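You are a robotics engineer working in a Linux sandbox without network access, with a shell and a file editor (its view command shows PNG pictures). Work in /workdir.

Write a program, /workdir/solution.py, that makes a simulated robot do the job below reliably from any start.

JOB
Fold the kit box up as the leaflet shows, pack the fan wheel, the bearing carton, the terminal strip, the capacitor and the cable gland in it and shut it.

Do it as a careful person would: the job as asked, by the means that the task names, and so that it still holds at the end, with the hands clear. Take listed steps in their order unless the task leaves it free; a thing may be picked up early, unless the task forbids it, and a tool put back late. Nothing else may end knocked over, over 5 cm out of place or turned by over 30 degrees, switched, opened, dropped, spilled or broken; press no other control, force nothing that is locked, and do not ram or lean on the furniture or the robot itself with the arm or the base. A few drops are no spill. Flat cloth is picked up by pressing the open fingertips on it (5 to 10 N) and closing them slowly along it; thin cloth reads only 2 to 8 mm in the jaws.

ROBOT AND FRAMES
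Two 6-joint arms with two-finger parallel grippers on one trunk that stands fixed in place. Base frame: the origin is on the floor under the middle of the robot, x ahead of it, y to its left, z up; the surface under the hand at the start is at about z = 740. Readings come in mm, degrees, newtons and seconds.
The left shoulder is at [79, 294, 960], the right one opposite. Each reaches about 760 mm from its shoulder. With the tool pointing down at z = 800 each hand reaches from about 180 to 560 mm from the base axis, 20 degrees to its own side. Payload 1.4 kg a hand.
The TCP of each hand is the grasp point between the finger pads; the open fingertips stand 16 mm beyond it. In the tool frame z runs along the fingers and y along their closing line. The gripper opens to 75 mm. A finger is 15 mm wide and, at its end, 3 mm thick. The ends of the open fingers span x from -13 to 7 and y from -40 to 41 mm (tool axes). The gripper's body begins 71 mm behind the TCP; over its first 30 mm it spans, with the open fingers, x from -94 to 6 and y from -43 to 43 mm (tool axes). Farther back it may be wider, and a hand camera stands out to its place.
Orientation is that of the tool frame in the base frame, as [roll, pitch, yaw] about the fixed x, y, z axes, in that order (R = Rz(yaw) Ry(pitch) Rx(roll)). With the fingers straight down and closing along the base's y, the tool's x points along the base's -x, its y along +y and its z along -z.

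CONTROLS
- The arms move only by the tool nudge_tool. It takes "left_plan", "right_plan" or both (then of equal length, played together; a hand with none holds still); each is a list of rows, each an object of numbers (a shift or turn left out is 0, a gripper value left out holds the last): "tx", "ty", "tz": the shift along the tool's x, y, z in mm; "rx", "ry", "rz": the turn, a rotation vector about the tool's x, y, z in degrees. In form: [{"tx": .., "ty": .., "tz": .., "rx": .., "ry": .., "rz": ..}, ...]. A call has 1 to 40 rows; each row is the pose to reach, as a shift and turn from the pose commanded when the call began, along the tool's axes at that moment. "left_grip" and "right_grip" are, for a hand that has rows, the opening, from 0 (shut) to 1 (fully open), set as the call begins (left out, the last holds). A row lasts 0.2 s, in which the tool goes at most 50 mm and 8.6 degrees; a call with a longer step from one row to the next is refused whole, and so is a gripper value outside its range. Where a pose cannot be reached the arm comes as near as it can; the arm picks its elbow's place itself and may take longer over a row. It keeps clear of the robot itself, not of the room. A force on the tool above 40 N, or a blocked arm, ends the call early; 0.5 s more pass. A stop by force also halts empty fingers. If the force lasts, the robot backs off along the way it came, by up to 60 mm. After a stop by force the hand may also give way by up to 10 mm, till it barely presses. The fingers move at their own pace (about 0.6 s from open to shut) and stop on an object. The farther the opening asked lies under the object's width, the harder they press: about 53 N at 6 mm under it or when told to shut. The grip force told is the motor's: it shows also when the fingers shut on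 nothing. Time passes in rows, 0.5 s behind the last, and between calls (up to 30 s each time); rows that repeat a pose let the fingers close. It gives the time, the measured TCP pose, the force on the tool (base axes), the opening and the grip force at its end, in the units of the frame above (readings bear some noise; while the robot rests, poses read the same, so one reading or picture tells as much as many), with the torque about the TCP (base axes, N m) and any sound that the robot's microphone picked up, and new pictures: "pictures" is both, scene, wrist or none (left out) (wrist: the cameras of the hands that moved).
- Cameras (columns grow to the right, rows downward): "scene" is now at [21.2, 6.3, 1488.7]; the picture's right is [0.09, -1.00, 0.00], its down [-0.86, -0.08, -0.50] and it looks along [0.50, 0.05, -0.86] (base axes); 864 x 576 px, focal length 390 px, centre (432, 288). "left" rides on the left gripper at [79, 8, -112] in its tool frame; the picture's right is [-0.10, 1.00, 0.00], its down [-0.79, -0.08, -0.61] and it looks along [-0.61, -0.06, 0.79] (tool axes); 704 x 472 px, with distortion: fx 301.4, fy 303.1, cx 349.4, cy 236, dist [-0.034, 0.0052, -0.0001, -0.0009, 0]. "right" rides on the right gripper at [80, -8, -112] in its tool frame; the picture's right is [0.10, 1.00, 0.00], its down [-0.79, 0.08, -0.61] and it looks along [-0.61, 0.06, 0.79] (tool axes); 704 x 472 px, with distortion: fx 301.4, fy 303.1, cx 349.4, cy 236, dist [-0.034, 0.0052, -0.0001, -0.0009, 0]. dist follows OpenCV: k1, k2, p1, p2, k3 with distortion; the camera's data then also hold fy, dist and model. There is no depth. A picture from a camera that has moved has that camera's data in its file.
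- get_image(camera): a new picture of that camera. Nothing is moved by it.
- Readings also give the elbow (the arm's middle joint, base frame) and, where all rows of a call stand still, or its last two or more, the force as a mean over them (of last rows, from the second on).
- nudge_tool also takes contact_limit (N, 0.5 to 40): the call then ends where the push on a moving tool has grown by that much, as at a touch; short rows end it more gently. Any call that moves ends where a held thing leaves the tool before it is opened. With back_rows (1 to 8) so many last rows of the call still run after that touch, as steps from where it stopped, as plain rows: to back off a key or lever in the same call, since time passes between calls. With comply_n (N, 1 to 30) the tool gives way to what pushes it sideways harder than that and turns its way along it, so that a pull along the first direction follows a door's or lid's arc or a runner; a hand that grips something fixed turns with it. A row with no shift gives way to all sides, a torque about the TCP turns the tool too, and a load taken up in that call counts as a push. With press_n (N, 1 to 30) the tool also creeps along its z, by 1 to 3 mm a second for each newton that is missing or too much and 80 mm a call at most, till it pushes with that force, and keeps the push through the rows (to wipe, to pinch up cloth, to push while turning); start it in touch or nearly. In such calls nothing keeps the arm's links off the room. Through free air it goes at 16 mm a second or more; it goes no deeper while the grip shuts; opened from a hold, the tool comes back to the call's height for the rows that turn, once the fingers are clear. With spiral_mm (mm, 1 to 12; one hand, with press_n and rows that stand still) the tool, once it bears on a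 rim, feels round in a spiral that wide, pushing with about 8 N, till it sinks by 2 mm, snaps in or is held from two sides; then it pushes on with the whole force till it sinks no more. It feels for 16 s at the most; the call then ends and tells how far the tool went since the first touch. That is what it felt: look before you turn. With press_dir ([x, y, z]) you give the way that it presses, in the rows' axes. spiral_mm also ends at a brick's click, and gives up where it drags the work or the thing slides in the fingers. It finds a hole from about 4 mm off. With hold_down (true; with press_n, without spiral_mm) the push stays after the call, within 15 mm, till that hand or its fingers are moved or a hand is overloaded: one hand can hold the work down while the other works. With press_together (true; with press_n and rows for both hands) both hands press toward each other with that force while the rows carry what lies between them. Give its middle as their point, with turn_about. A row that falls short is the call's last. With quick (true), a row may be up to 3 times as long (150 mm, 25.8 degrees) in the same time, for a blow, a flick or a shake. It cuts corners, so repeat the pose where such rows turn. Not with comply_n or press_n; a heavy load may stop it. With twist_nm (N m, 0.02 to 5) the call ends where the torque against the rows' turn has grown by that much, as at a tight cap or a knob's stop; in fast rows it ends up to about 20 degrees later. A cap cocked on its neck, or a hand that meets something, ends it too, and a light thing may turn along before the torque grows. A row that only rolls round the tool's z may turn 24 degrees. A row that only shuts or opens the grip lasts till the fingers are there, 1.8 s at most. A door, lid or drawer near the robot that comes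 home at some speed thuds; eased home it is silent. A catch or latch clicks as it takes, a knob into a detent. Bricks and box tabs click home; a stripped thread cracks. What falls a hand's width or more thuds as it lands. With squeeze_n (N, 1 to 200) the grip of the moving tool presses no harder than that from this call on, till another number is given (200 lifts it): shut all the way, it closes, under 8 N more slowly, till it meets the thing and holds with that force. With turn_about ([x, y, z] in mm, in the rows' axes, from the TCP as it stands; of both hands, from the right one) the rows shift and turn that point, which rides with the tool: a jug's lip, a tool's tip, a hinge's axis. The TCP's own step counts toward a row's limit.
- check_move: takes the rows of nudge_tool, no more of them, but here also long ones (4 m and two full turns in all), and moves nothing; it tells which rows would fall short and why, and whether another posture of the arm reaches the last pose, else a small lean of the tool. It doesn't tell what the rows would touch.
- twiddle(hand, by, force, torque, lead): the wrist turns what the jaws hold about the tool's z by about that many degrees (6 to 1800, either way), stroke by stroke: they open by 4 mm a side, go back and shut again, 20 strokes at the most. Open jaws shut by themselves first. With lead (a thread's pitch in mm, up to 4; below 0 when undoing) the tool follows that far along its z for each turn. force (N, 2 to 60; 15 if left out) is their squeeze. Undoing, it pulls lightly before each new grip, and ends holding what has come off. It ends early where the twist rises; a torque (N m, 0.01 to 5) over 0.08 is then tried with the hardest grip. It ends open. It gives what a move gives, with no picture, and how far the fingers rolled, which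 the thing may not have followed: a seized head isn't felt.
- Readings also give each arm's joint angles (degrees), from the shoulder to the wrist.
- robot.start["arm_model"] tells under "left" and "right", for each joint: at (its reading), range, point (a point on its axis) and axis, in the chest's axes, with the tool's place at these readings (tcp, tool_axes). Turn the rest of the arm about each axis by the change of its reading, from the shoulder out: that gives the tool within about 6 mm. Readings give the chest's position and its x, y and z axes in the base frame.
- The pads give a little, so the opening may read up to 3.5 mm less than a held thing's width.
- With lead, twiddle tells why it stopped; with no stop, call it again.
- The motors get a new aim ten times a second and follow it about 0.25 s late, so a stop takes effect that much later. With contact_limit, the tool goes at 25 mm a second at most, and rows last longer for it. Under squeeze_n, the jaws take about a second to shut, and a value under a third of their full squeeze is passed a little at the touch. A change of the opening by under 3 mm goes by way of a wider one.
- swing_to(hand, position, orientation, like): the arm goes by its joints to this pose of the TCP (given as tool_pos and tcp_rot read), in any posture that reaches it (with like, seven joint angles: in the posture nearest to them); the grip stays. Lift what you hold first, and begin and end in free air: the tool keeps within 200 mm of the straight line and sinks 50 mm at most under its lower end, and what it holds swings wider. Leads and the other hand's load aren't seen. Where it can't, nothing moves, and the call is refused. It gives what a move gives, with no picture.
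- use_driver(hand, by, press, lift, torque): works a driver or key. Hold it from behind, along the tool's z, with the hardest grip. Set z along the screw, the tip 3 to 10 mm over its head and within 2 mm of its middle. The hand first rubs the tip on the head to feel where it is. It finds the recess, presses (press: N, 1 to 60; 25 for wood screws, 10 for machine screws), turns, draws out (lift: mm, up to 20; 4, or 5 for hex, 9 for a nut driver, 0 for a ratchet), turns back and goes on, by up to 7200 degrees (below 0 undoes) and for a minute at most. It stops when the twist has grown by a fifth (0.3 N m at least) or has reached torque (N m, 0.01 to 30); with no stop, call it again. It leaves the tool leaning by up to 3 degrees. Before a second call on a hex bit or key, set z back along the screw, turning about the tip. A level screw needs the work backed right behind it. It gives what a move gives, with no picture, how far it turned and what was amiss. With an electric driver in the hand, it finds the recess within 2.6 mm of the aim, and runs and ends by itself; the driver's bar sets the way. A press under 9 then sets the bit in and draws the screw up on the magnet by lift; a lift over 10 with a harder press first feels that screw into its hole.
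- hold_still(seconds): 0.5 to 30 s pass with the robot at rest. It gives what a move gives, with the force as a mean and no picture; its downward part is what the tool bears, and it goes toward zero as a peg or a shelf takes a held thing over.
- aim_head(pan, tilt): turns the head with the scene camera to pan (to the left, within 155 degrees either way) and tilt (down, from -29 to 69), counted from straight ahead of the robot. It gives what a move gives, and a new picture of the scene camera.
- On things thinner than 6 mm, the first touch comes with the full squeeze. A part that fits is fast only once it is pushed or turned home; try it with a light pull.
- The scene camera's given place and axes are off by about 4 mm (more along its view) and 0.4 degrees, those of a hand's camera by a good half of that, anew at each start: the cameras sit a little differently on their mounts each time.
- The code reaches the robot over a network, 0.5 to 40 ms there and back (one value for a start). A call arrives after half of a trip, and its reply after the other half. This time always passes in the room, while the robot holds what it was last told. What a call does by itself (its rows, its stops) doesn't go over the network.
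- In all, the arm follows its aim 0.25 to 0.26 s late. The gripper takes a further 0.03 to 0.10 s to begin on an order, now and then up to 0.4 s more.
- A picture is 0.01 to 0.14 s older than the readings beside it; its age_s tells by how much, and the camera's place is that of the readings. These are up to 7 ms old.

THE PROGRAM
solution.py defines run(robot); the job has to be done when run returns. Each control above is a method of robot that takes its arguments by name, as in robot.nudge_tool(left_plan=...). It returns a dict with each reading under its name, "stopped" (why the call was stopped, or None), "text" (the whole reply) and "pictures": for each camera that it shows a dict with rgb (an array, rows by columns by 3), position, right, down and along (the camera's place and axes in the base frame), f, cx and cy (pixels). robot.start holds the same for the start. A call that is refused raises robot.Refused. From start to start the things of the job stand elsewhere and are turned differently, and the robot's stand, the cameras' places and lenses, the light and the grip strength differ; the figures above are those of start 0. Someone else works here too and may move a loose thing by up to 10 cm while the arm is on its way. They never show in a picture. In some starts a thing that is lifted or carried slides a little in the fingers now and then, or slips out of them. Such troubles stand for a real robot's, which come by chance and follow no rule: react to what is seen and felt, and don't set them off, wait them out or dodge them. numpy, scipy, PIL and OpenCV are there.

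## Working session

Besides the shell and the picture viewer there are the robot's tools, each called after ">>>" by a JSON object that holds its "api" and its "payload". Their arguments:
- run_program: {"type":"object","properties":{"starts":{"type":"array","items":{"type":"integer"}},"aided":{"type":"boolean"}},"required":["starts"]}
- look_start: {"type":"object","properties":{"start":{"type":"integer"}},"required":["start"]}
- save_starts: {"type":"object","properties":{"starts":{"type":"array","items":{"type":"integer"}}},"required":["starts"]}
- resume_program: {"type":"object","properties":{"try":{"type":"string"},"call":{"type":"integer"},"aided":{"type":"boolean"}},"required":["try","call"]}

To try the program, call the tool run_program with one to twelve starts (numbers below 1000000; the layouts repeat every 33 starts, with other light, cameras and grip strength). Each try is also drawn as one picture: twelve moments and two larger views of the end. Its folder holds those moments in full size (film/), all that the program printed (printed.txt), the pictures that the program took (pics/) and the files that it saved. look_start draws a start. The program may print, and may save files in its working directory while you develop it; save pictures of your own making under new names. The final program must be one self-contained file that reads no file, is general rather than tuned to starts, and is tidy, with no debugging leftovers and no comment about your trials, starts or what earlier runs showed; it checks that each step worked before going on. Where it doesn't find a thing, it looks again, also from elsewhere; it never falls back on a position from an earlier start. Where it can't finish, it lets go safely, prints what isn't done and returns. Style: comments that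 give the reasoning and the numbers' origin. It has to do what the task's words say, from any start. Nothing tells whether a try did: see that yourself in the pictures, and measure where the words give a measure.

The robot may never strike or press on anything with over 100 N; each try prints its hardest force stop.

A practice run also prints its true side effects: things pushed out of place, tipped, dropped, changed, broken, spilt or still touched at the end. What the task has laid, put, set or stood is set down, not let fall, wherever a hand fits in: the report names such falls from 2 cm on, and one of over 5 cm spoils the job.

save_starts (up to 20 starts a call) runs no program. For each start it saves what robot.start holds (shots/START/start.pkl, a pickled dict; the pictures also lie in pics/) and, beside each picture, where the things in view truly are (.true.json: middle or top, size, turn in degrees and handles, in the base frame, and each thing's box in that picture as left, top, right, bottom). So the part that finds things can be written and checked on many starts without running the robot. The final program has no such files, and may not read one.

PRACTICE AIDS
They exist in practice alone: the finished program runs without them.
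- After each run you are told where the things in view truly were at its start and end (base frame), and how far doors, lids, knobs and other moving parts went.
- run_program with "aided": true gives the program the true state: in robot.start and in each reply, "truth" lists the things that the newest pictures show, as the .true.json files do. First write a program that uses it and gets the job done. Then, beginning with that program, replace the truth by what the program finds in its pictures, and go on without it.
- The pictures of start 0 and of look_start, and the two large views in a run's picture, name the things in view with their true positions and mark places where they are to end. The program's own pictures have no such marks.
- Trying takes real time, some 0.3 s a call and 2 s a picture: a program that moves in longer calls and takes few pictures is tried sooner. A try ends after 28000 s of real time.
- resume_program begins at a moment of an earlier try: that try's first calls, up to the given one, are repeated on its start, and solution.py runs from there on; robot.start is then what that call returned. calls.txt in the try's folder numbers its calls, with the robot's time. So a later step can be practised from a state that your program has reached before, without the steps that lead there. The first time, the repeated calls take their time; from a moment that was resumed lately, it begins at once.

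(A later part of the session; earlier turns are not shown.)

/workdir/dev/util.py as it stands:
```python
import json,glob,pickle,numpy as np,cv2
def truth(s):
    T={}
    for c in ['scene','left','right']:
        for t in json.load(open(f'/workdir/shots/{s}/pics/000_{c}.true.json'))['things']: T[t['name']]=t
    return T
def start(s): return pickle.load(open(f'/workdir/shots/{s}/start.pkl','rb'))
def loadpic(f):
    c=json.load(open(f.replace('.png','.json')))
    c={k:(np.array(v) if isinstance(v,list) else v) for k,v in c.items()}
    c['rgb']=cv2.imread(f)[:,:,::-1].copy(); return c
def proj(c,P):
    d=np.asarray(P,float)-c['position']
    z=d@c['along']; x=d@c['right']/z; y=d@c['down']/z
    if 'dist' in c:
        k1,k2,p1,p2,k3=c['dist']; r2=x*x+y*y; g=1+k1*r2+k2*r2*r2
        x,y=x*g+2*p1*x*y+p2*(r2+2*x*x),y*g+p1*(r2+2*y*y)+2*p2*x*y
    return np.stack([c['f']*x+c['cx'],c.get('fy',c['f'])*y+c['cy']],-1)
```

```bash
cd /workdir; ls; ls dev; wc -l dev/*.py; cat dev/rig.py
```

```text
dev
pics
runs
shots
solution.py
start0
__pycache__
blank_med.png
cal24.pkl
cal3.pkl
fing.py
flatfit.py
geom.py
kin.py
mont.py
rect.py
rig.py
steps.py
steps_old.py
survey.py
top.py
util.py
v.py
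   16 dev/fing.py
   74 dev/flatfit.py
   22 dev/geom.py
   34 dev/kin.py
    8 dev/mont.py
   30 dev/rect.py
  120 dev/rig.py
   52 dev/steps.py
   75 dev/steps_old.py
   13 dev/survey.py
   18 dev/top.py
   18 dev/util.py
   19 dev/v.py
  499 total
import numpy as np, pickle, sys, os, warnings
warnings.filterwarnings('ignore')
sys.path.insert(0,'/workdir/dev')
from kin import *
from flatfit import boxpose, camT
np.set_printoptions(precision=1,suppress=True,linewidth=200)
H=('left','right')
def rpy(R): return Rot.from_matrix(R).as_euler('xyz',degrees=True).tolist()
def rvec(R): return Rot.from_matrix(R).as_rotvec(degrees=True)
def unit(v): v=np.array(v,float); return v/np.linalg.norm(v)
def frame(z,x):
    z=unit(z); x=unit(np.array(x,float)-z*(z@np.array(x,float))); return np.c_[x,np.cross(z,x),z]
def tip(p,R,off=(0,0,16)): return T4(R,np.array(p,float)-R@np.array(off,float))
def interp(A,B,t): return T4(A[:3,:3]@rv(rvec(A[:3,:3].T@B[:3,:3])*t),A[:3,3]+t*(B[:3,3]-A[:3,3]))
class Rig:
    def __init__(s,robot,state=None):
        s.robot=robot; s.r=robot.start; s.n=0
        s.cmd={h:s.meas(h) for h in H}; s.B=np.eye(4); s.T={}
        if state:
            import glob
            s.__dict__.update(pickle.load(open(glob.glob('/workdir/runs/%s*/states/%d.pkl'%state)[0],'rb')))
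        s.note(s.r)
    def save(s,name=''):
        pickle.dump({k:v for k,v in s.__dict__.items() if k not in('robot','r')},open(f'st{s.n}.pkl','wb')); print('== saved',name,'call',s.n)
    def key(s): return '%.1f_%d_%d'%(s.r['clock'],s.r['left_tool_pos'][0]/3*0,0)
    def keep(s):
        os.makedirs('states',exist_ok=True); pickle.dump({k:v for k,v in s.__dict__.items() if k not in('robot','r')},open(f'states/{s.n}.pkl','wb'))
    def note(s,r):
        for t in r.get('truth') or []: s.T[t['name']]=t
    def call(s,name,**k):
        s.n+=1; r=getattr(s.robot,name)(**k); s.r={**s.r,'truth':None,'pictures':{},**r}; s.note(s.r)
        for c,p in s.r['pictures'].items(): pickle.dump(p,open(f'p{s.n:03d}_{c}.pkl','wb'))
        if name=='nudge_tool': pickle.dump((dict(s.cmd),{k:v for k,v in r.items() if k not in('pictures','text')}),open('log.pkl','ab'))
        if r.get('stopped'): print('STOP',s.n,s.r['stopped'])
        for l in r['text'].split('\n'):
            if l.split(':')[0] not in r or 'sound' in l or 'out of reach' in l: print('  TXT',s.n,l[:200])
        return s.r
    def meas(s,h): return T4(Rot.from_euler('xyz',s.r[h+'_tcp_rot'],degrees=True).as_matrix(),s.r[h+'_tool_pos'])
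    def swing(s,h,T,box=True):
        T=s.B@T if box else T
        s.call('swing_to',hand=h,position=T[:3,3].tolist(),orientation=rpy(T[:3,:3])); s.cmd[h]=T; s.keep()
    def park(s):
        for h,y in (('left',480),('right',-480)): s.swing(h,T4(DOWN,[300,y,980]),False)
    def move(s,left=None,right=None,speed=100,pics='none',**kw):
        paths={h:[s.cmd[h]]+[s.B@T for T in (p if isinstance(p,list) else [p])] for h,p in (('left',left),('right',right)) if p is not None}
        n=max(len(p) for p in paths.values()); rows={h:[] for h in paths}
        for h,p in paths.items(): p+=[p[-1]]*(n-len(p))
        for i in range(n-1):
            k=max(1,*[int(np.ceil(max(np.linalg.norm(p[i+1][:3,3]-p[i][:3,3])/(speed*.2),np.linalg.norm(rvec(p[i][:3,:3].T@p[i+1][:3,:3]))/8))) for p in paths.values()])
            for h,p in paths.items(): rows[h]+=[interp(p[i],p[i+1],(j+1)/k) for j in range(k)]
        N=len(next(iter(rows.values())))
        for a in range(0,N,40):
            k=dict(kw)
            for h in rows:
                k[h+'_plan']=[]
                for T in rows[h][a:a+40]:
                    d=np.linalg.inv(s.cmd[h])@T; k[h+'_plan'].append(dict(zip(('tx','ty','tz','rx','ry','rz'),map(float,np.r_[d[:3,3],rvec(d[:3,:3])]))))
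                s.cmd[h]=T
            s.call('nudge_tool',pictures=pics if a+40>=N else 'none',**k)
            if s.r['stopped']:
                for h in rows: s.cmd[h]=s.meas(h)
                s.keep(); return False
        s.keep(); return True
    def press(s,h,u,v,R,depth=25,z0=3,off=(0,0,16),**k):
        s.move(**{h:tip([u,v,z0+9],R,off)},**k); s.move(**{h:tip([u,v,z0-depth],R,off)},speed=30)
    def cur(s,h): return np.linalg.inv(s.B)@s.cmd[h]
    def show(s,tag,hs=H,off=(0,0,16)):
        Bi=np.linalg.inv(s.B); o=np.r_[off,1]
        print(s.n,tag,*['| %s cmd %s got %s F %s'%(h[0],(Bi@s.cmd[h]@o)[:3],(Bi@s.meas(h)@o)[:3],s.B[:3,:3].T@s.r[h+'_ft_force']) for h in hs],s.angles() if s.r.get('pictures') else '')
    def angles(s):
        o=[]
        for t in s.r.get('truth') or []:
            if t['name']=='kit box': o.append('box(%d,%d,%d)y%d t%d'%(*t['centre'],t['yaw']+90,t['tilt']))
            if 'now' in t and abs(t['now'])>.15 and not any(w in t['name'] for w in getattr(s,'mute',())): o.append(''.join(w[0] for w in t['name'].split()[2:])+('=%.0f' if abs(t['now'])>9 else '=%.1f')%t['now'])
        return ' '.join(sorted(set(o)))
    def look(s,tag=''):
        s.call('get_image',camera='scene'); b=s.T['kit box']; s.B=T4(rv([0,0,b['yaw']+90]),b['centre'][:2]+[740]); print(s.n,tag,s.angles()); s.keep()
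    def wait(s,t): s.call('hold_still',seconds=t); s.keep()
    def got(s,h,off=(0,0,16)): return (np.linalg.inv(s.B)@s.meas(h)@np.r_[off,1])[:3]
    def up(s,h,dz=70,**k):
        T=s.cur(h).copy(); T[:3,3]=(np.linalg.inv(s.B)@s.meas(h))[:3,3]; T2=T.copy(); T2[2,3]+=dz; s.move(**{h:[T,T2]},**k)
sind=lambda a:np.sin(np.radians(a)); cosd=lambda a:np.cos(np.radians(a))
SG={'left':1,'right':-1}; OTHER={'left':'right','right':'left'}
def FA(sg,tilt=0): return frame([0,-sg*sind(tilt),-cosd(tilt)],[-1,0,0])
def FB(sg,lean=25,tilt=0): return rv([0,tilt,0])@frame([0,-sg*sind(lean),-cosd(lean)],[0,sg,0])
def rows(g,h,Ts):
    o=[]
    for T in Ts:
        d=np.linalg.inv(g.cmd[h])@g.B@T; o.append(dict(zip(('tx','ty','tz','rx','ry','rz'),map(float,np.r_[d[:3,3],rvec(d[:3,:3])]))))
    return o

from util import start as _st
_m=_st(3)['arm_model']; CH={h:Chain(_m[h],np.array([0,0,960.])) for h in H}
KJ=np.array([80,80,80,10,10,10.])
def loaded(g,h,T,F,off=(0,0,16)):
    """command (box frame) that leaves the tool at T while it exerts F at the point off"""
    W=g.B@T; q,e=CH[h].ik(W,np.array(g.r[h+'_joint angles'])[J]); A,P,ax=CH[h].fk(q,True)
    tau=np.cross(ax,(A@np.r_[off,1])[:3]-P)@(g.B[:3,:3]@F)/1000
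    return T@np.linalg.inv(A)@CH[h].fk(q+np.degrees(tau/KJ))
def fmove(g,left=None,right=None,speed=40,**kw):
    """waypoints (T,F): actual tool pose and the force it exerts"""
    if not hasattr(g,'aim'): g.aim={}
    paths={}
    for h,p in (('left',left),('right',right)):
        if p is None: continue
        p=[(T,np.array(F,float)) for T,F in p]
        a=g.aim.get(h)
        first=(np.linalg.inv(g.B)@a[0],a[1]) if a and np.allclose(a[2],g.cmd[h]) else (g.cur(h),np.zeros(3))
        paths[h]=[first]+p
    n=max(map(len,paths.values())); out={h:[] for h in paths}
    for p in paths.values(): p+=[p[-1]]*(n-len(p))
    for i in range(n-1):
        k=max(1,*[int(np.ceil(max(np.linalg.norm(p[i+1][0][:3,3]-p[i][0][:3,3])/(speed*.2),np.linalg.norm(p[i+1][1]-p[i][1])/2,np.linalg.norm(rvec(p[i][0][:3,:3].T@p[i+1][0][:3,:3]))/5))) for p in paths.values()])
        for h,p in paths.items(): out[h]+=[loaded(g,h,interp(p[i][0],p[i+1][0],t),p[i][1]*(1-t)+p[i+1][1]*t) for t in np.arange(1,k+1)/k]
    ok=g.move(**out,speed=240,**kw)
    for h,p in paths.items(): g.aim[h]=(g.B@p[-1][0],p[-1][1],g.cmd[h].copy() if ok else np.eye(4))
    g.keep(); return ok
def fshow(g,tag,h,off=(0,0,16)):
    T=np.linalg.inv(g.B)@g.aim[h][0]; M=np.linalg.inv(g.B)@g.meas(h)
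    print(g.n,tag,h[0],'aim',(T@np.r_[off,1])[:3],'got',g.got(h,off),'rot',rvec(M[:3,:3]@T[:3,:3].T),'F',-g.B[:3,:3].T@g.r[h+'_ft_force'],g.angles() if g.r.get('pictures') else '')
```

```bash
cd /workdir; cat dev/steps.py; echo -------; cat dev/steps_old.py; echo ------; cat solution.py
```

```text
from rig import *
Z=(0,0,0)
def shifted(T,d): T=T.copy(); T[:3,3]+=d; return T
def aim(g,h): 
    a=getattr(g,'aim',{}).get(h); return np.linalg.inv(g.B)@a[0] if a and np.allclose(a[2],g.cmd[h]) else g.cur(h)
def rise(g,h,z=85):
    T=aim(g,h); fmove(g,**{h:[(T,Z)]},speed=60); fmove(g,**{h:[(shifted(T,[0,0,z-(T@[0,0,16,1])[2]]),Z)]},speed=150)
def yawclip(g,h,p,x,lim=100):
    P=(g.B@np.r_[p,1])[:2]; x=g.B[:2,:2]@np.array(x)[:2]
    d=np.degrees(np.arctan2(SG[h]*300-P[1],60-P[0])); a=(np.degrees(np.arctan2(x[1],x[0]))-d+180)%360-180
    a=d+np.clip(a,-lim,lim); return np.r_[g.B[:2,:2].T@[cosd(a),sind(a)],0]
def fhold(g,h,u,v,R=None,F=(0,0,-20),grip=.8):
    R=FB(SG[h]) if R is None else R
    fmove(g,**{h:[(tip([u,v,80],R),Z),(tip([u,v,12],R),Z)],h+'_grip':grip},speed=150); T=tip([u,v,3],R)
    fmove(g,**{h:[(T,(0,0,-2)),(T,F)]},speed=25); return T
def side(g,h):
    sg=SG[h]; o=OTHER[h]
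    def W(v,z,t,fh=0,fz=0): return (tip([0,sg*v,z],FA(sg,t)),(0,-sg*fh,fz))
    def A(a,r,t,fh,fz,w=3): return W(111.5+r*cosd(a)+w*sind(a),1.5+r*sind(a)-w*cosd(a),t,fh,fz)
    def go(*pts,**k): fmove(g,**{h:list(pts)},**k)
    go(W(170,85,0),speed=200,**{h+'_grip':0}); fhold(g,o,0,-sg*30,F=(0,sg*3,-22))
    go(W(170,12,3),speed=150); go(W(168,0,3,0,-2),W(159,0,3,3,-2),W(158,0,3,9.5,-5),speed=25); fshow(g,'pre',h)
    go(W(158,6,3,9.5,1.5),W(157,12,3,9.5,1.5),W(153,22,3,9.5,-.5),W(146,32,3,9,-2.5),speed=25,pics='scene'); fshow(g,'lift',h)
    go(W(150,30,3),W(170,30,3),W(170,10,15),speed=100); g.look('rest')
    go(W(168,1,15,0,-1),W(160,1,15,3,-1),W(156,8,15,7,1.5),W(145,22,15,6.5,0),W(132,29,15,5,0),A(90,31,15,5,0),speed=40,pics='scene'); fshow(g,'90',h)
    go(*[A(a,31,15,f*sind(a),f*cosd(a)) for a,f in ((105,5.5),(120,6),(132,7),(142,10))],pics='scene'); fshow(g,'over',h); g.wait(15)
    go(*[A(a,31,15,f*sind(a),f*cosd(a)) for a,f in ((120,3),(100,1))],W(135,35,15),W(135,85,5),speed=80); g.look('side')
def ear(g,h,e,top=140,t=5):
    sg=SG[h]
    def P(a,f=0,z=22,r=32):
        d=np.array([e*cosd(a),-sg*sind(a),0]); lean=20; p=np.array([e*63.2,sg*111.5,z])+r*d
        b=max(a,10); x=yawclip(g,h,p,[-e*cosd(b),sg*sind(b)])
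        return tip(p,frame(-x*sind(lean)-[0,0,cosd(lean)],x)),f*np.array([-e*sind(a+10),-sg*cosd(a+10),0])
    def go(*pts,**k): fmove(g,**{h:list(pts)},**k)
    g.swing(h,P(-60,0,85)[0]); go(P(-60),speed=120,**{h+'_grip':0})
    go(*[P(a,np.interp(a,[-30,10],[0,2.3])) for a in np.linspace(-60,top,20)[1:]],speed=60,pics='scene'); fshow(g,'over',h); g.wait(t)
    go(*[P(a,np.interp(a,[100,top],[0,2.3])) for a in np.linspace(top,55,9)[1:]],P(55,0,85),speed=80); g.look('ear')
def upright(g,h,t=5):
    sg=SG[h]
    def W(v,z,fh=0): return (tip([0,sg*v,z],FA(sg,10)),(0,-sg*fh,0))
    g.swing(h,W(140,85)[0]); fmove(g,**{h:[W(140,32)]},speed=150); fmove(g,**{h:[W(115,32,1),W(114,32,4)]},pics='scene'); fshow(g,'upright',h); g.wait(t)
    fmove(g,**{h:[W(140,32),W(140,85)]},speed=120); g.look('upright')
def front(g,h='right'):
    sg=SG[h]; o=OTHER[h]; V=sg*30
    def W(u,z,t,fh=0,fz=0,v=V): return tip([u,v,z],FB(sg,22,-t)),(fh,0,fz)
    def go(*pts,**k): fmove(g,**{h:list(pts)},**k)
    g.swing(h,W(-178,90,0)[0]); H0=fhold(g,o,15,-sg*35,F=(-4,0,-22))
    for t,top in ((0,18),(12,60)):
        go(W(-175,12,t),speed=150,**{h+'_grip':0}); go(W(-172,1,t,0,-2),W(-165,1,t,3,-2),W(-164,1,t,8.5,-5),speed=25); fshow(g,'pre',h)
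        go(W(-164,6,t,8.5,1),W(-164,18,t,8.5,1),speed=25,pics='scene'); fshow(g,'lift',h)
        if top>20: go(W(-158,30,t,7,2),W(-150,45,t,6,1),W(-128,66,t,5,1,sg*45),speed=25,pics='scene'); fshow(g,'lift',h)
        go(W(-160,top,t),W(-178,top,t),speed=100); g.look('rest')
-------
from rig import *
def hold(g,h,u,v,depth=45,grip=.8):
    R=FB(SG[h]); g.move(**{h:tip([u,v,80],R),h+'_grip':grip}); g.press(h,u,v,R,depth)
def side(g,h):
    sg=SG[h]; o=OTHER[h]; hold(g,o,0,-sg*20)
    def go(pts,speed=40,**k): g.move(**{h:[tip([0,sg*v,z],FA(sg,t)) for v,z,t in pts]},speed=speed,**k)
    go([(175,80,0),(175,15,0)],150,**{h+'_grip':0}); go([(175,-4,0),(102,-4,0)]); g.show('preload',[h])
    go([(102,28,0),(92,28,0),(88,34,0)],30,pics='scene'); g.show('lift',[h])
    go([(175,30,0),(172,15,35)],100); go([(172,1,35)]); g.look('rest')
    go([(140,2,35),(120,15,30)],pics='scene'); g.show('scoop',[h])
    go([(105,28,20),(90,33,14)],pics='scene'); g.show('90',[h])
    go([(70,28,14),(62,15,14),(65,0,14),(70,-12,14)],60,pics='scene'); g.show('over',[h]); g.wait(15)
    go([(80,25,14),(105,40,14),(135,45,14),(135,80,0)],100); g.look('side')

def servo(g,h,T,n=2,gain=1,**k):
    for i in range(n):
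        C=g.cur(h).copy(); C[:3,3]+=gain*(T[:3,3]-(np.linalg.inv(g.B)@g.meas(h))[:3,3]); g.move(**{h:C},speed=40,**(k if i==n-1 else {}))
def yawclip(g,h,p,x,lim=100):
    P=(g.B@np.r_[p,1])[:2]; x=g.B[:2,:2]@np.array(x)[:2]
    d=np.degrees(np.arctan2(SG[h]*300-P[1],60-P[0])); a=(np.degrees(np.arctan2(x[1],x[0]))-d+180)%360-180
    a=d+np.clip(a,-lim,lim); return np.r_[g.B[:2,:2].T@[cosd(a),sind(a)],0]
def ear(g,h,e,top=145,t=5):
    sg=SG[h]
    def P(a,z=22,r=32):
        d=np.array([e*cosd(a),-sg*sind(a),0]); lean=20; p=np.array([e*63.2,sg*111.5,z])+r*d
        b=max(a,10); x=yawclip(g,h,p,[-e*cosd(b),sg*sind(b)])
        return tip(p,frame(-x*sind(lean)-[0,0,cosd(lean)],x))
    a0=-60
    g.swing(h,P(a0,85)); g.move(**{h:P(a0),h+'_grip':0},speed=60); g.show('at',[h])
    g.move(**{h:[P(a) for a in np.linspace(a0,top,20)[1:]]},pics='scene'); g.show('over',[h]); servo(g,h,P(top),1,pics='both'); g.show('over',[h]); g.wait(t)
    g.move(**{h:[P(a) for a in np.linspace(top,45,9)[1:]]+[P(45,85)]}); g.look('ear')

def upright(g,h,t=10):
    sg=SG[h]
    def go(pts,speed=40,**k): g.move(**{h:[tip([0,sg*v,z],FA(sg,t)) for v,z,t in pts]},speed=speed,**k)
    g.swing(h,tip([0,sg*140,85],FA(sg,10))); go([(140,32,10)],100); go([(95,32,10)],pics='scene'); g.show('upright',[h]); g.wait(t)
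    go([(140,32,10),(140,85,10)],100); g.look('upright')

def shifted(T,d): T=T.copy(); T[:3,3]+=d; return T

def rerr(g,h): return g.B[:3,:3].T@rvec(g.meas(h)[:3,:3]@g.cmd[h][:3,:3].T)

Z=(0,0,0)
def fhold(g,h,u,v,R=None,F=(0,0,-20),grip=.8):
    R=FB(SG[h]) if R is None else R
    fmove(g,**{h:[(tip([u,v,70],R),Z),(tip([u,v,12],R),Z)],h+'_grip':grip},speed=150); T=tip([u,v,3],R)
    fmove(g,**{h:[(T,(0,0,-2)),(T,F)]},speed=25); return T
def front(g,h='right'):
    sg=SG[h]; o=OTHER[h]; V=sg*30
    def P(u,z,t=5,l=22,v=V): return tip([u,v,z],FB(sg,l,-t))
    def go(*pts,**k): fmove(g,**{h:list(pts)},**k)
    g.swing(h,P(-178,90)); H0=fhold(g,o,15,-sg*35,F=(-4,0,-22)); fshow(g,'hold',o)
    g.mute=('ear','side')
    for t,top in ((0,14),(12,60)):
        go((P(-175,12,t),Z),speed=150,**{h+'_grip':0}); go((P(-172,1,t),(0,0,-2)),speed=25); fshow(g,'down',h); go((P(-165,1,t),(3,0,-2)),(P(-164,1,t),(8.5,0,-5)),speed=25); fshow(g,'pre',h)
        for z in (6,12,18): go((P(-164,z,t),(8.5,0,1)),speed=25,pics='scene'); fshow(g,'lift',h)
        if top>20:
            go((P(-158,30,t),(7,0,2)),speed=25,pics='scene'); fshow(g,'lift',h)
            go((P(-150,45,t),(6,0,1)),speed=25,pics='scene'); fshow(g,'lift',h)
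            go((P(-132,62,t,22,sg*45),(5,0,1)),speed=25,pics='both'); fshow(g,'lift',h)
        go((P(-160,top,t),Z),(P(-178,top,t),Z),speed=100); g.look('rest')
def chain(b,f,s=28,w=2.5):
    d=lambda a:np.array([-cosd(a),0,sind(a)]); a=b+2*f; n=np.array([sind(a),0,cosd(a)])
    return np.array([-66.5,0,1.5])+45.1*d(b)+6.9*d(b+f)+s*d(a)-w*n,n
def roll(g,h='right'):
    sg=SG[h]; o=OTHER[h]; V=sg*55; g.mute=('back',)
    def P(u,z,gap=0): return tip([u-gap/2,V,z],FB(sg,22))
    def go(*pts,**k): fmove(g,**{h:list(pts)},**k)
    fmove(g,**{o:[(np.linalg.inv(g.B)@g.aim[o][0],Z),(tip([15,-sg*35,40],FB(-sg)),Z)]}); fhold(g,o,30,-sg*60,F=(-2,0,-22),grip=.5)
    go((P(-176,20),Z),(P(-176,4),Z),speed=100); go((P(-168,4),(2,0,0)),(P(-157,25),(5,0,2)),pics='scene'); fshow(g,'B',h)
    go((P(-137,50),(5,0,1.5)),(P(-100,70),(5,0,0)),pics='scene'); fshow(g,'D',h)
    p,n=chain(90,10); go((P(p[0],p[2]),6*n),pics='scene'); fshow(g,'E',h)
    G=40; go((P(p[0],p[2],G),6*n),**{h+'_grip':G/75},speed=100); off=(0,-(G/2+1.5),16)
    for f,F in ((22,8),(34,9),(45,10),(55,11),(65,11),(75,11)):
        p,n=chain(90,f); a=min(90+2*f,200); n=np.array([sind(a),0,cosd(a)]); go((P(p[0]-1.5,p[2],G),F*n),pics='both' if f in(45,75) else 'scene'); fshow(g,'f%d'%f,h,off)
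------
import sys; sys.path.insert(0,'/workdir/dev')
from steps import *
def run(robot):
    g=Rig(robot); g.park(); g.look('start')
    h='right'; g.swing(h,tip([0,0,80],FB(-1))); T=fhold(g,h,0,0,F=(0,0,-6)); fmove(g,right=[(T,(-3,0,-6)),(shifted(T,[-22,-6,0]),(-3,0,-6))]); rise(g,h); g.swing(h,tip([0,-175,100],FA(-1))); g.look()
    g.swing('left',tip([0,60,100],FB(1)))
    side(g,'right'); rise(g,'left'); g.swing('left',tip([0,175,100],FA(1))); g.swing('right',tip([0,-60,100],FB(-1)))
    side(g,'left')
    for h in ('left','right'):
        o=OTHER[h]; sg=SG[h]; rise(g,o)
        if h=='right': g.swing(h,tip([0,sg*175,100],FA(sg))); g.swing(o,tip([0,-sg*60,100],FB(-sg)))
        fhold(g,o,0,-sg*55); ear(g,h,1); ear(g,h,-1); upright(g,h)
    rise(g,'left'); front(g)
```

```bash
cd /workdir; cat dev/kin.py dev/flatfit.py dev/util.py dev/v.py dev/top.py; ls start0 start0/pics; ls runs | tail -5
```

```text
import numpy as np
from scipy.spatial.transform import Rotation as Rot
def rv(v): return Rot.from_rotvec(v,degrees=True).as_matrix()
def T4(R=None,p=None):
    T=np.eye(4)
    if R is not None: T[:3,:3]=R
    if p is not None: T[:3,3]=p
    return T
DOWN=np.diag([-1.,1,-1])
J=[0,1,3,4,5,6]
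class Chain:
    def __init__(s,m,chest):
        s.q0=np.array(m['at'])[J]; s.rng=np.array(m['range'])[J]
        s.pt=np.array(m['point'])[J]+chest; ax=np.array(m['axis'])[J]; s.ax=ax/np.linalg.norm(ax,axis=1)[:,None]
        s.T0=T4(Rot.from_matrix(np.array(m['tool_axes']).T).as_matrix(),np.array(m['tcp'])+chest)
    def fk(s,q,full=False):
        T=np.eye(4); P=[];A=[]
        for i in range(6):
            P.append(T[:3,:3]@s.pt[i]+T[:3,3]); a=s.ax[i]; A.append(T[:3,:3]@a)
            th=np.radians(q[i]-s.q0[i]); K=np.array([[0,-a[2],a[1]],[a[2],0,-a[0]],[-a[1],a[0],0]])
            R=np.eye(3)+np.sin(th)*K+(1-np.cos(th))*K@K
            T=T@T4(R,s.pt[i]-R@s.pt[i])
        T=T@s.T0
        return (T,np.array(P),np.array(A)) if full else T
    def ik(s,T,q=None):
        q=s.q0.copy() if q is None else np.array(q,float)
        for _ in range(60):
            F,P,A=s.fk(q,True)
            e=np.r_[T[:3,3]-F[:3,3],200*Rot.from_matrix(T[:3,:3]@F[:3,:3].T).as_rotvec()]
            if np.abs(e).max()<.05: break
            Jm=np.vstack([np.cross(A,F[:3,3]-P).T,200*A.T])
            d=np.degrees(np.linalg.solve(Jm.T@Jm+100*np.eye(6),Jm.T@e))
            q=np.clip(q+d*min(1,25/np.abs(d).max()),s.rng[:,0],s.rng[:,1])
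        return q,np.linalg.norm(e)
import sys; sys.path.insert(0,'/workdir/dev')
from util import *; from kin import *
from scipy.ndimage import map_coordinates
HALF=[(-162,0),(-162,45),(-165.5,47),(-165.5,77),(-162,79),(-162,107.5),(-118.5,108),(-111.6,111.5),(-111.6,115),(-123.5,115),(-123.5,145),(-104,155),(-63,155),(-63,156.5),(63,156.5),(63,155),(97,155),(115,145),(115,115),(111.7,115),(111.7,107),(117,107),(121,120),(135,133),(157,145),(214,145),(226,107),(234.6,107),(234.6,102),(271,90),(271,0)]
OUT=np.array(HALF+[(u,-v) for u,v in HALF[-2:0:-1]],float)
def samples(poly,step=4,minlen=12):
    P=[];N=[];I=[]
    for i,(a,b) in enumerate(zip(poly,np.roll(poly,-1,0))):
        L=np.linalg.norm(b-a)
        if L<minlen: continue
        t=(b-a)/L
        for s in np.linspace(3,L-3,max(2,int(L/step))): P.append(a+t*s); N.append([-t[1],t[0]]); I.append(i)
    return np.array(P),np.array(N),np.array(I)
SP,SN,SI=samples(OUT)
def camT(c): return T4(Rot.from_matrix(np.c_[c['right'],c['down'],c['along']]).as_matrix(),c['position'])
def pj(c,T,P):
    d=(P-T[:3,3])@T[:3,:3]; z=np.maximum(d[...,2],1e-3); x=d[...,0]/z;y=d[...,1]/z
    if 'dist' in c:
        k1,k2,p1,p2,k3=c['dist']; r2=np.minimum(x*x+y*y,4); g=1+k1*r2+k2*r2*r2
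        x,y=x*g+2*p1*x*y+p2*(r2+2*x*x),y*g+p1*(r2+2*y*y)+2*p2*x*y
    return np.stack([c['f']*x+c['cx']-.5,c.get('fy',c['f'])*y+c['cy']-.5],-1)
def step(T,d): return T4(Rot.from_rotvec(d[3:]).as_matrix()@T[:3,:3],T[:3,3]+d[:3])
def fit(c,T,ranges=(40,40,25,15,8,4,3,3)):
    im=cv2.GaussianBlur(c['rgb'].astype(np.float32),(0,0),.7)
    ch=(im[...,0]-im[...,2]); br=im.max(-1)
    dark=cv2.dilate((br<0.55*np.median(br[ch>25])).astype(np.uint8),np.ones((5,5)))
    dark=cv2.dilate(cv2.morphologyEx((br<0.6*np.median(br[ch>25])).astype(np.uint8),cv2.MORPH_OPEN,np.ones((5,5))),np.ones((7,7)))
    H,W=br.shape
    for rg in ranges:
        facing=((T[:2,3]-SP)*SN).sum(1)>0
        P=np.c_[SP,np.where(facing,0,3.)]; p=pj(c,T,P); t=pj(c,T,P+np.c_[SN[:,1],-SN[:,0],0*SN[:,0]])-p
        n=np.c_[-t[:,1],t[:,0]]; n/=np.linalg.norm(n,axis=1)[:,None]+1e-9
        n*=np.sign(((pj(c,T,P+np.c_[SN,0*SN[:,0]])-p)*n).sum(1))[:,None]
        s=np.arange(-rg-2,rg+2.01,.5); q=p[:,None]+s[None,:,None]*n[:,None]
        cc=[q[...,1],q[...,0]]
        nc=map_coordinates(ch/(br+20),cc,order=1,cval=np.nan); dk=map_coordinates(dark,cc,order=0,cval=1)
        nc[dk>0]=np.nan
        g=np.nan_to_num(nc[:,:-6]-nc[:,6:]); ss=s[3:-3]
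        k=g.argmax(1); gm=g.max(1); ok=(gm>.12)&(k>0)&(k<len(ss)-1)
        k=np.clip(k,1,len(ss)-2); i=np.arange(len(k)); a,b,d=g[i,k-1],g[i,k],g[i,k+1]
        off=ss[k]+.25*(a-d)/np.minimum(a-2*b+d,-1e-6)
        tgt=p+off[:,None]*n
        for it in range(5):
            p=pj(c,T,P); r=((tgt-p)*n).sum(1)
            Jm=np.stack([((pj(c,step(T,e*1e-4),P)-p)*n).sum(1)/1e-4 for e in np.eye(6)],1)
            w=ok/(1+(r/max(rg/6,.6))**2)
            A=Jm.T@(Jm*w[:,None])+np.diag([1e-2]*3+[300]*3)
            T=step(T,np.linalg.solve(A,Jm.T@(w*r)))
    return T,ok,r,np.sqrt(np.diag(np.linalg.inv(A))),P
def boxpose(T):
    b=T['kit box']; c=np.array(b['centre'][:2],float); 
    L={'left side':(0,134.2),'right side':(0,-134.2),'inner wall':(-140.4,0),'wall top':(-115.1,0),'left front ear':(-91.8,134),'right front ear':(-91.8,-134),'left back ear':(88.6,134),'right back ear':(88.6,-134),'back wall':(89.2,0),'front wall':(-89.2,0),'lid':(173.5,0),'left lid wing':(176,123.5),'right lid wing':(176,-123.5)}
    A=[0j];B=[complex(*c)]
    for k,v in L.items():
        if 'kit box '+k in T: A.append(complex(*v)); B.append(complex(*T['kit box '+k]['centre'][:2]))
    A=np.array(A);B=np.array(B); r=((B-B.mean())*np.conj(A-A.mean())).sum(); r/=abs(r); o=B.mean()-r*A.mean()
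    return T4(rv([0,0,np.degrees(np.angle(r))]),[o.real,o.imag,740])
if __name__=='__main__':
  for run,s in (('006_start3',3),('006_start24',24)):
    st,log=pickle.load(open(f'runs/{run}/log.pkl','rb')); B=boxpose(truth(s)); Bi=np.linalg.inv(B)
    out=[];ims=[]
    for h,cmd,r in log:
        c=r['pictures'][h]; C=camT(c); T,ok,res,sd,P=fit(c,Bi@C); Ct=B@T
        if h=='scene': print('scene',(Ct[:3,3]-C[:3,3]).round(1),Rot.from_matrix(Ct[:3,:3]@C[:3,:3].T).as_rotvec(True).round(2),np.median(abs(res[ok])).round(2)); continue
        M=T4(Rot.from_euler('xyz',r[h+'_tcp_rot'],degrees=True).as_matrix(),r[h+'_tool_pos'])
        Mt=Ct@np.linalg.inv(C)@M
        print(h[0],np.round(np.array(r[h+'_joint angles'])[J]).astype(int),'sag',(M[:3,3]-cmd[0]).round().astype(int),'err',(Mt[:3,3]-M[:3,3]).round(1),Rot.from_matrix(Mt[:3,:3]@M[:3,:3].T).as_rotvec(True).round(1),ok.sum(),np.median(abs(res[ok])).round(2),sd[:3].max().round(1)) if s==3 else 0
        out.append((h,np.array(r[h+'_joint angles'])[J],M,Mt,ok,res,sd,np.linalg.inv(M)@C))
        im=c['rgb'][:,:,::-1].copy()
        for p,o in zip(pj(c,T,P),ok):
            if abs(p).max()<2000: cv2.circle(im,tuple(np.round(p).astype(int)),1,(0,255,0) if o else (0,0,255),-1)
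        ims.append(im)
    pickle.dump((st['arm_model'],out),open(f'dev/cal{s}.pkl','wb'))
    if s==3: cv2.imwrite('pics/a.png',np.vstack([np.hstack(ims[0:2]),np.hstack(ims[20:22])]))
import json,glob,pickle,numpy as np,cv2
def truth(s):
    T={}
    for c in ['scene','left','right']:
        for t in json.load(open(f'/workdir/shots/{s}/pics/000_{c}.true.json'))['things']: T[t['name']]=t
    return T
def start(s): return pickle.load(open(f'/workdir/shots/{s}/start.pkl','rb'))
def loadpic(f):
    c=json.load(open(f.replace('.png','.json')))
    c={k:(np.array(v) if isinstance(v,list) else v) for k,v in c.items()}
    c['rgb']=cv2.imread(f)[:,:,::-1].copy(); return c
def proj(c,P):
    d=np.asarray(P,float)-c['position']
    z=d@c['along']; x=d@c['right']/z; y=d@c['down']/z
    if 'dist' in c:
        k1,k2,p1,p2,k3=c['dist']; r2=x*x+y*y; g=1+k1*r2+k2*r2*r2
        x,y=x*g+2*p1*x*y+p2*(r2+2*x*x),y*g+p1*(r2+2*y*y)+2*p2*x*y
    return np.stack([c['f']*x+c['cx'],c.get('fy',c['f'])*y+c['cy']],-1)
#!/usr/bin/env python3
"""v.py RUN spec...   spec = NNNc (c in s,l,r) or a-b:c ; montage to pics/a.png"""
import sys,glob,cv2,numpy as np,os
run=sorted(glob.glob(f'/workdir/runs/{sys.argv[1]}*'))[-1]
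N={'s':'scene','l':'left','r':'right'}; fs=[]; W=int(os.environ.get('W',470)); C=int(os.environ.get('C',3))
for a in sys.argv[2:]:
    if '-' in a:
        lo,hi=map(int,a[:-1].split('-')); fs+=[f for i in range(lo,hi+1) for f in glob.glob(f'{run}/p{i:03d}_{N[a[-1]]}.pkl')]
    else: fs+=glob.glob(f'{run}/p{int(a[:-1]):03d}_{N[a[-1]]}.pkl')
ims=[]
for f in fs:
    im=__import__('pickle').load(open(f,'rb'))['rgb'][:,:,::-1].copy()
    if 'scene' in f:
        x0,y0,w=map(int,os.environ.get('CROP','260,130,345').split(',')); im=im[y0:y0+w*2//3,x0:x0+w]
    else: im=im[::-1,::-1]
    im=cv2.resize(im,(W,W*2//3),interpolation=cv2.INTER_CUBIC if im.shape[1]<W else cv2.INTER_AREA); im=(255*(im/255)**.8).astype('uint8')
    cv2.putText(im,os.path.basename(f)[1:6],(4,18),0,.6,(0,0,255),2); ims.append(im)
while len(ims)%C and len(ims)>C: ims.append(ims[0]*0)
cv2.imwrite('/workdir/pics/a.png',np.vstack([np.hstack(ims[i:i+C]) for i in range(0,len(ims),C)]))
import sys; sys.path.insert(0,'/workdir/dev')
from flatfit import *
ims=[]
S=[int(a) for a in sys.argv[1:]]
for s in S:
    c=start(s)['pictures']['scene']; k=5
    X,Y=np.meshgrid(np.arange(1000,50,-k),np.arange(650,-650,-k),indexing='ij')
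    p=proj(c,np.stack([X,Y,0*X+740],-1)).astype('float32')
    im=cv2.remap(c['rgb'][:,:,::-1].copy(),p[...,0],p[...,1],1); im=(255*(im/255)**.7).astype('uint8')
    B=boxpose(truth(s)); P=OUT@B[:2,:2].T+B[:2,3]
    f=lambda P:np.round(np.c_[(650-P[:,1])/k,(1000-P[:,0])/k]).astype(np.int32)
    cv2.polylines(im,[f(P)],True,(0,255,0),1)
    cv2.polylines(im,[f(OUT+[400,0])],True,(0,0,255),1)
    for n in ('fan wheel','bearing carton','terminal strip','capacitor','cable gland'):
        if n in truth(s): cv2.circle(im,tuple(f(np.array([truth(s)[n]['centre']]))[0]),5,(255,0,0),1)
    cv2.putText(im,str(s),(3,14),0,.5,(0,255,255),2); ims.append(im)
while len(ims)%6: ims.append(ims[0]*0)
cv2.imwrite('pics/a.png',np.vstack([np.hstack(ims[i:i+6]) for i in range(0,len(ims),6)]))
start0:
pics

start0/pics:
000_left.json
000_left.png
000_right.json
000_right.png
000_scene.json
000_scene.png
037_start3
038_start3
039_start3
040_start3
041_start3
```

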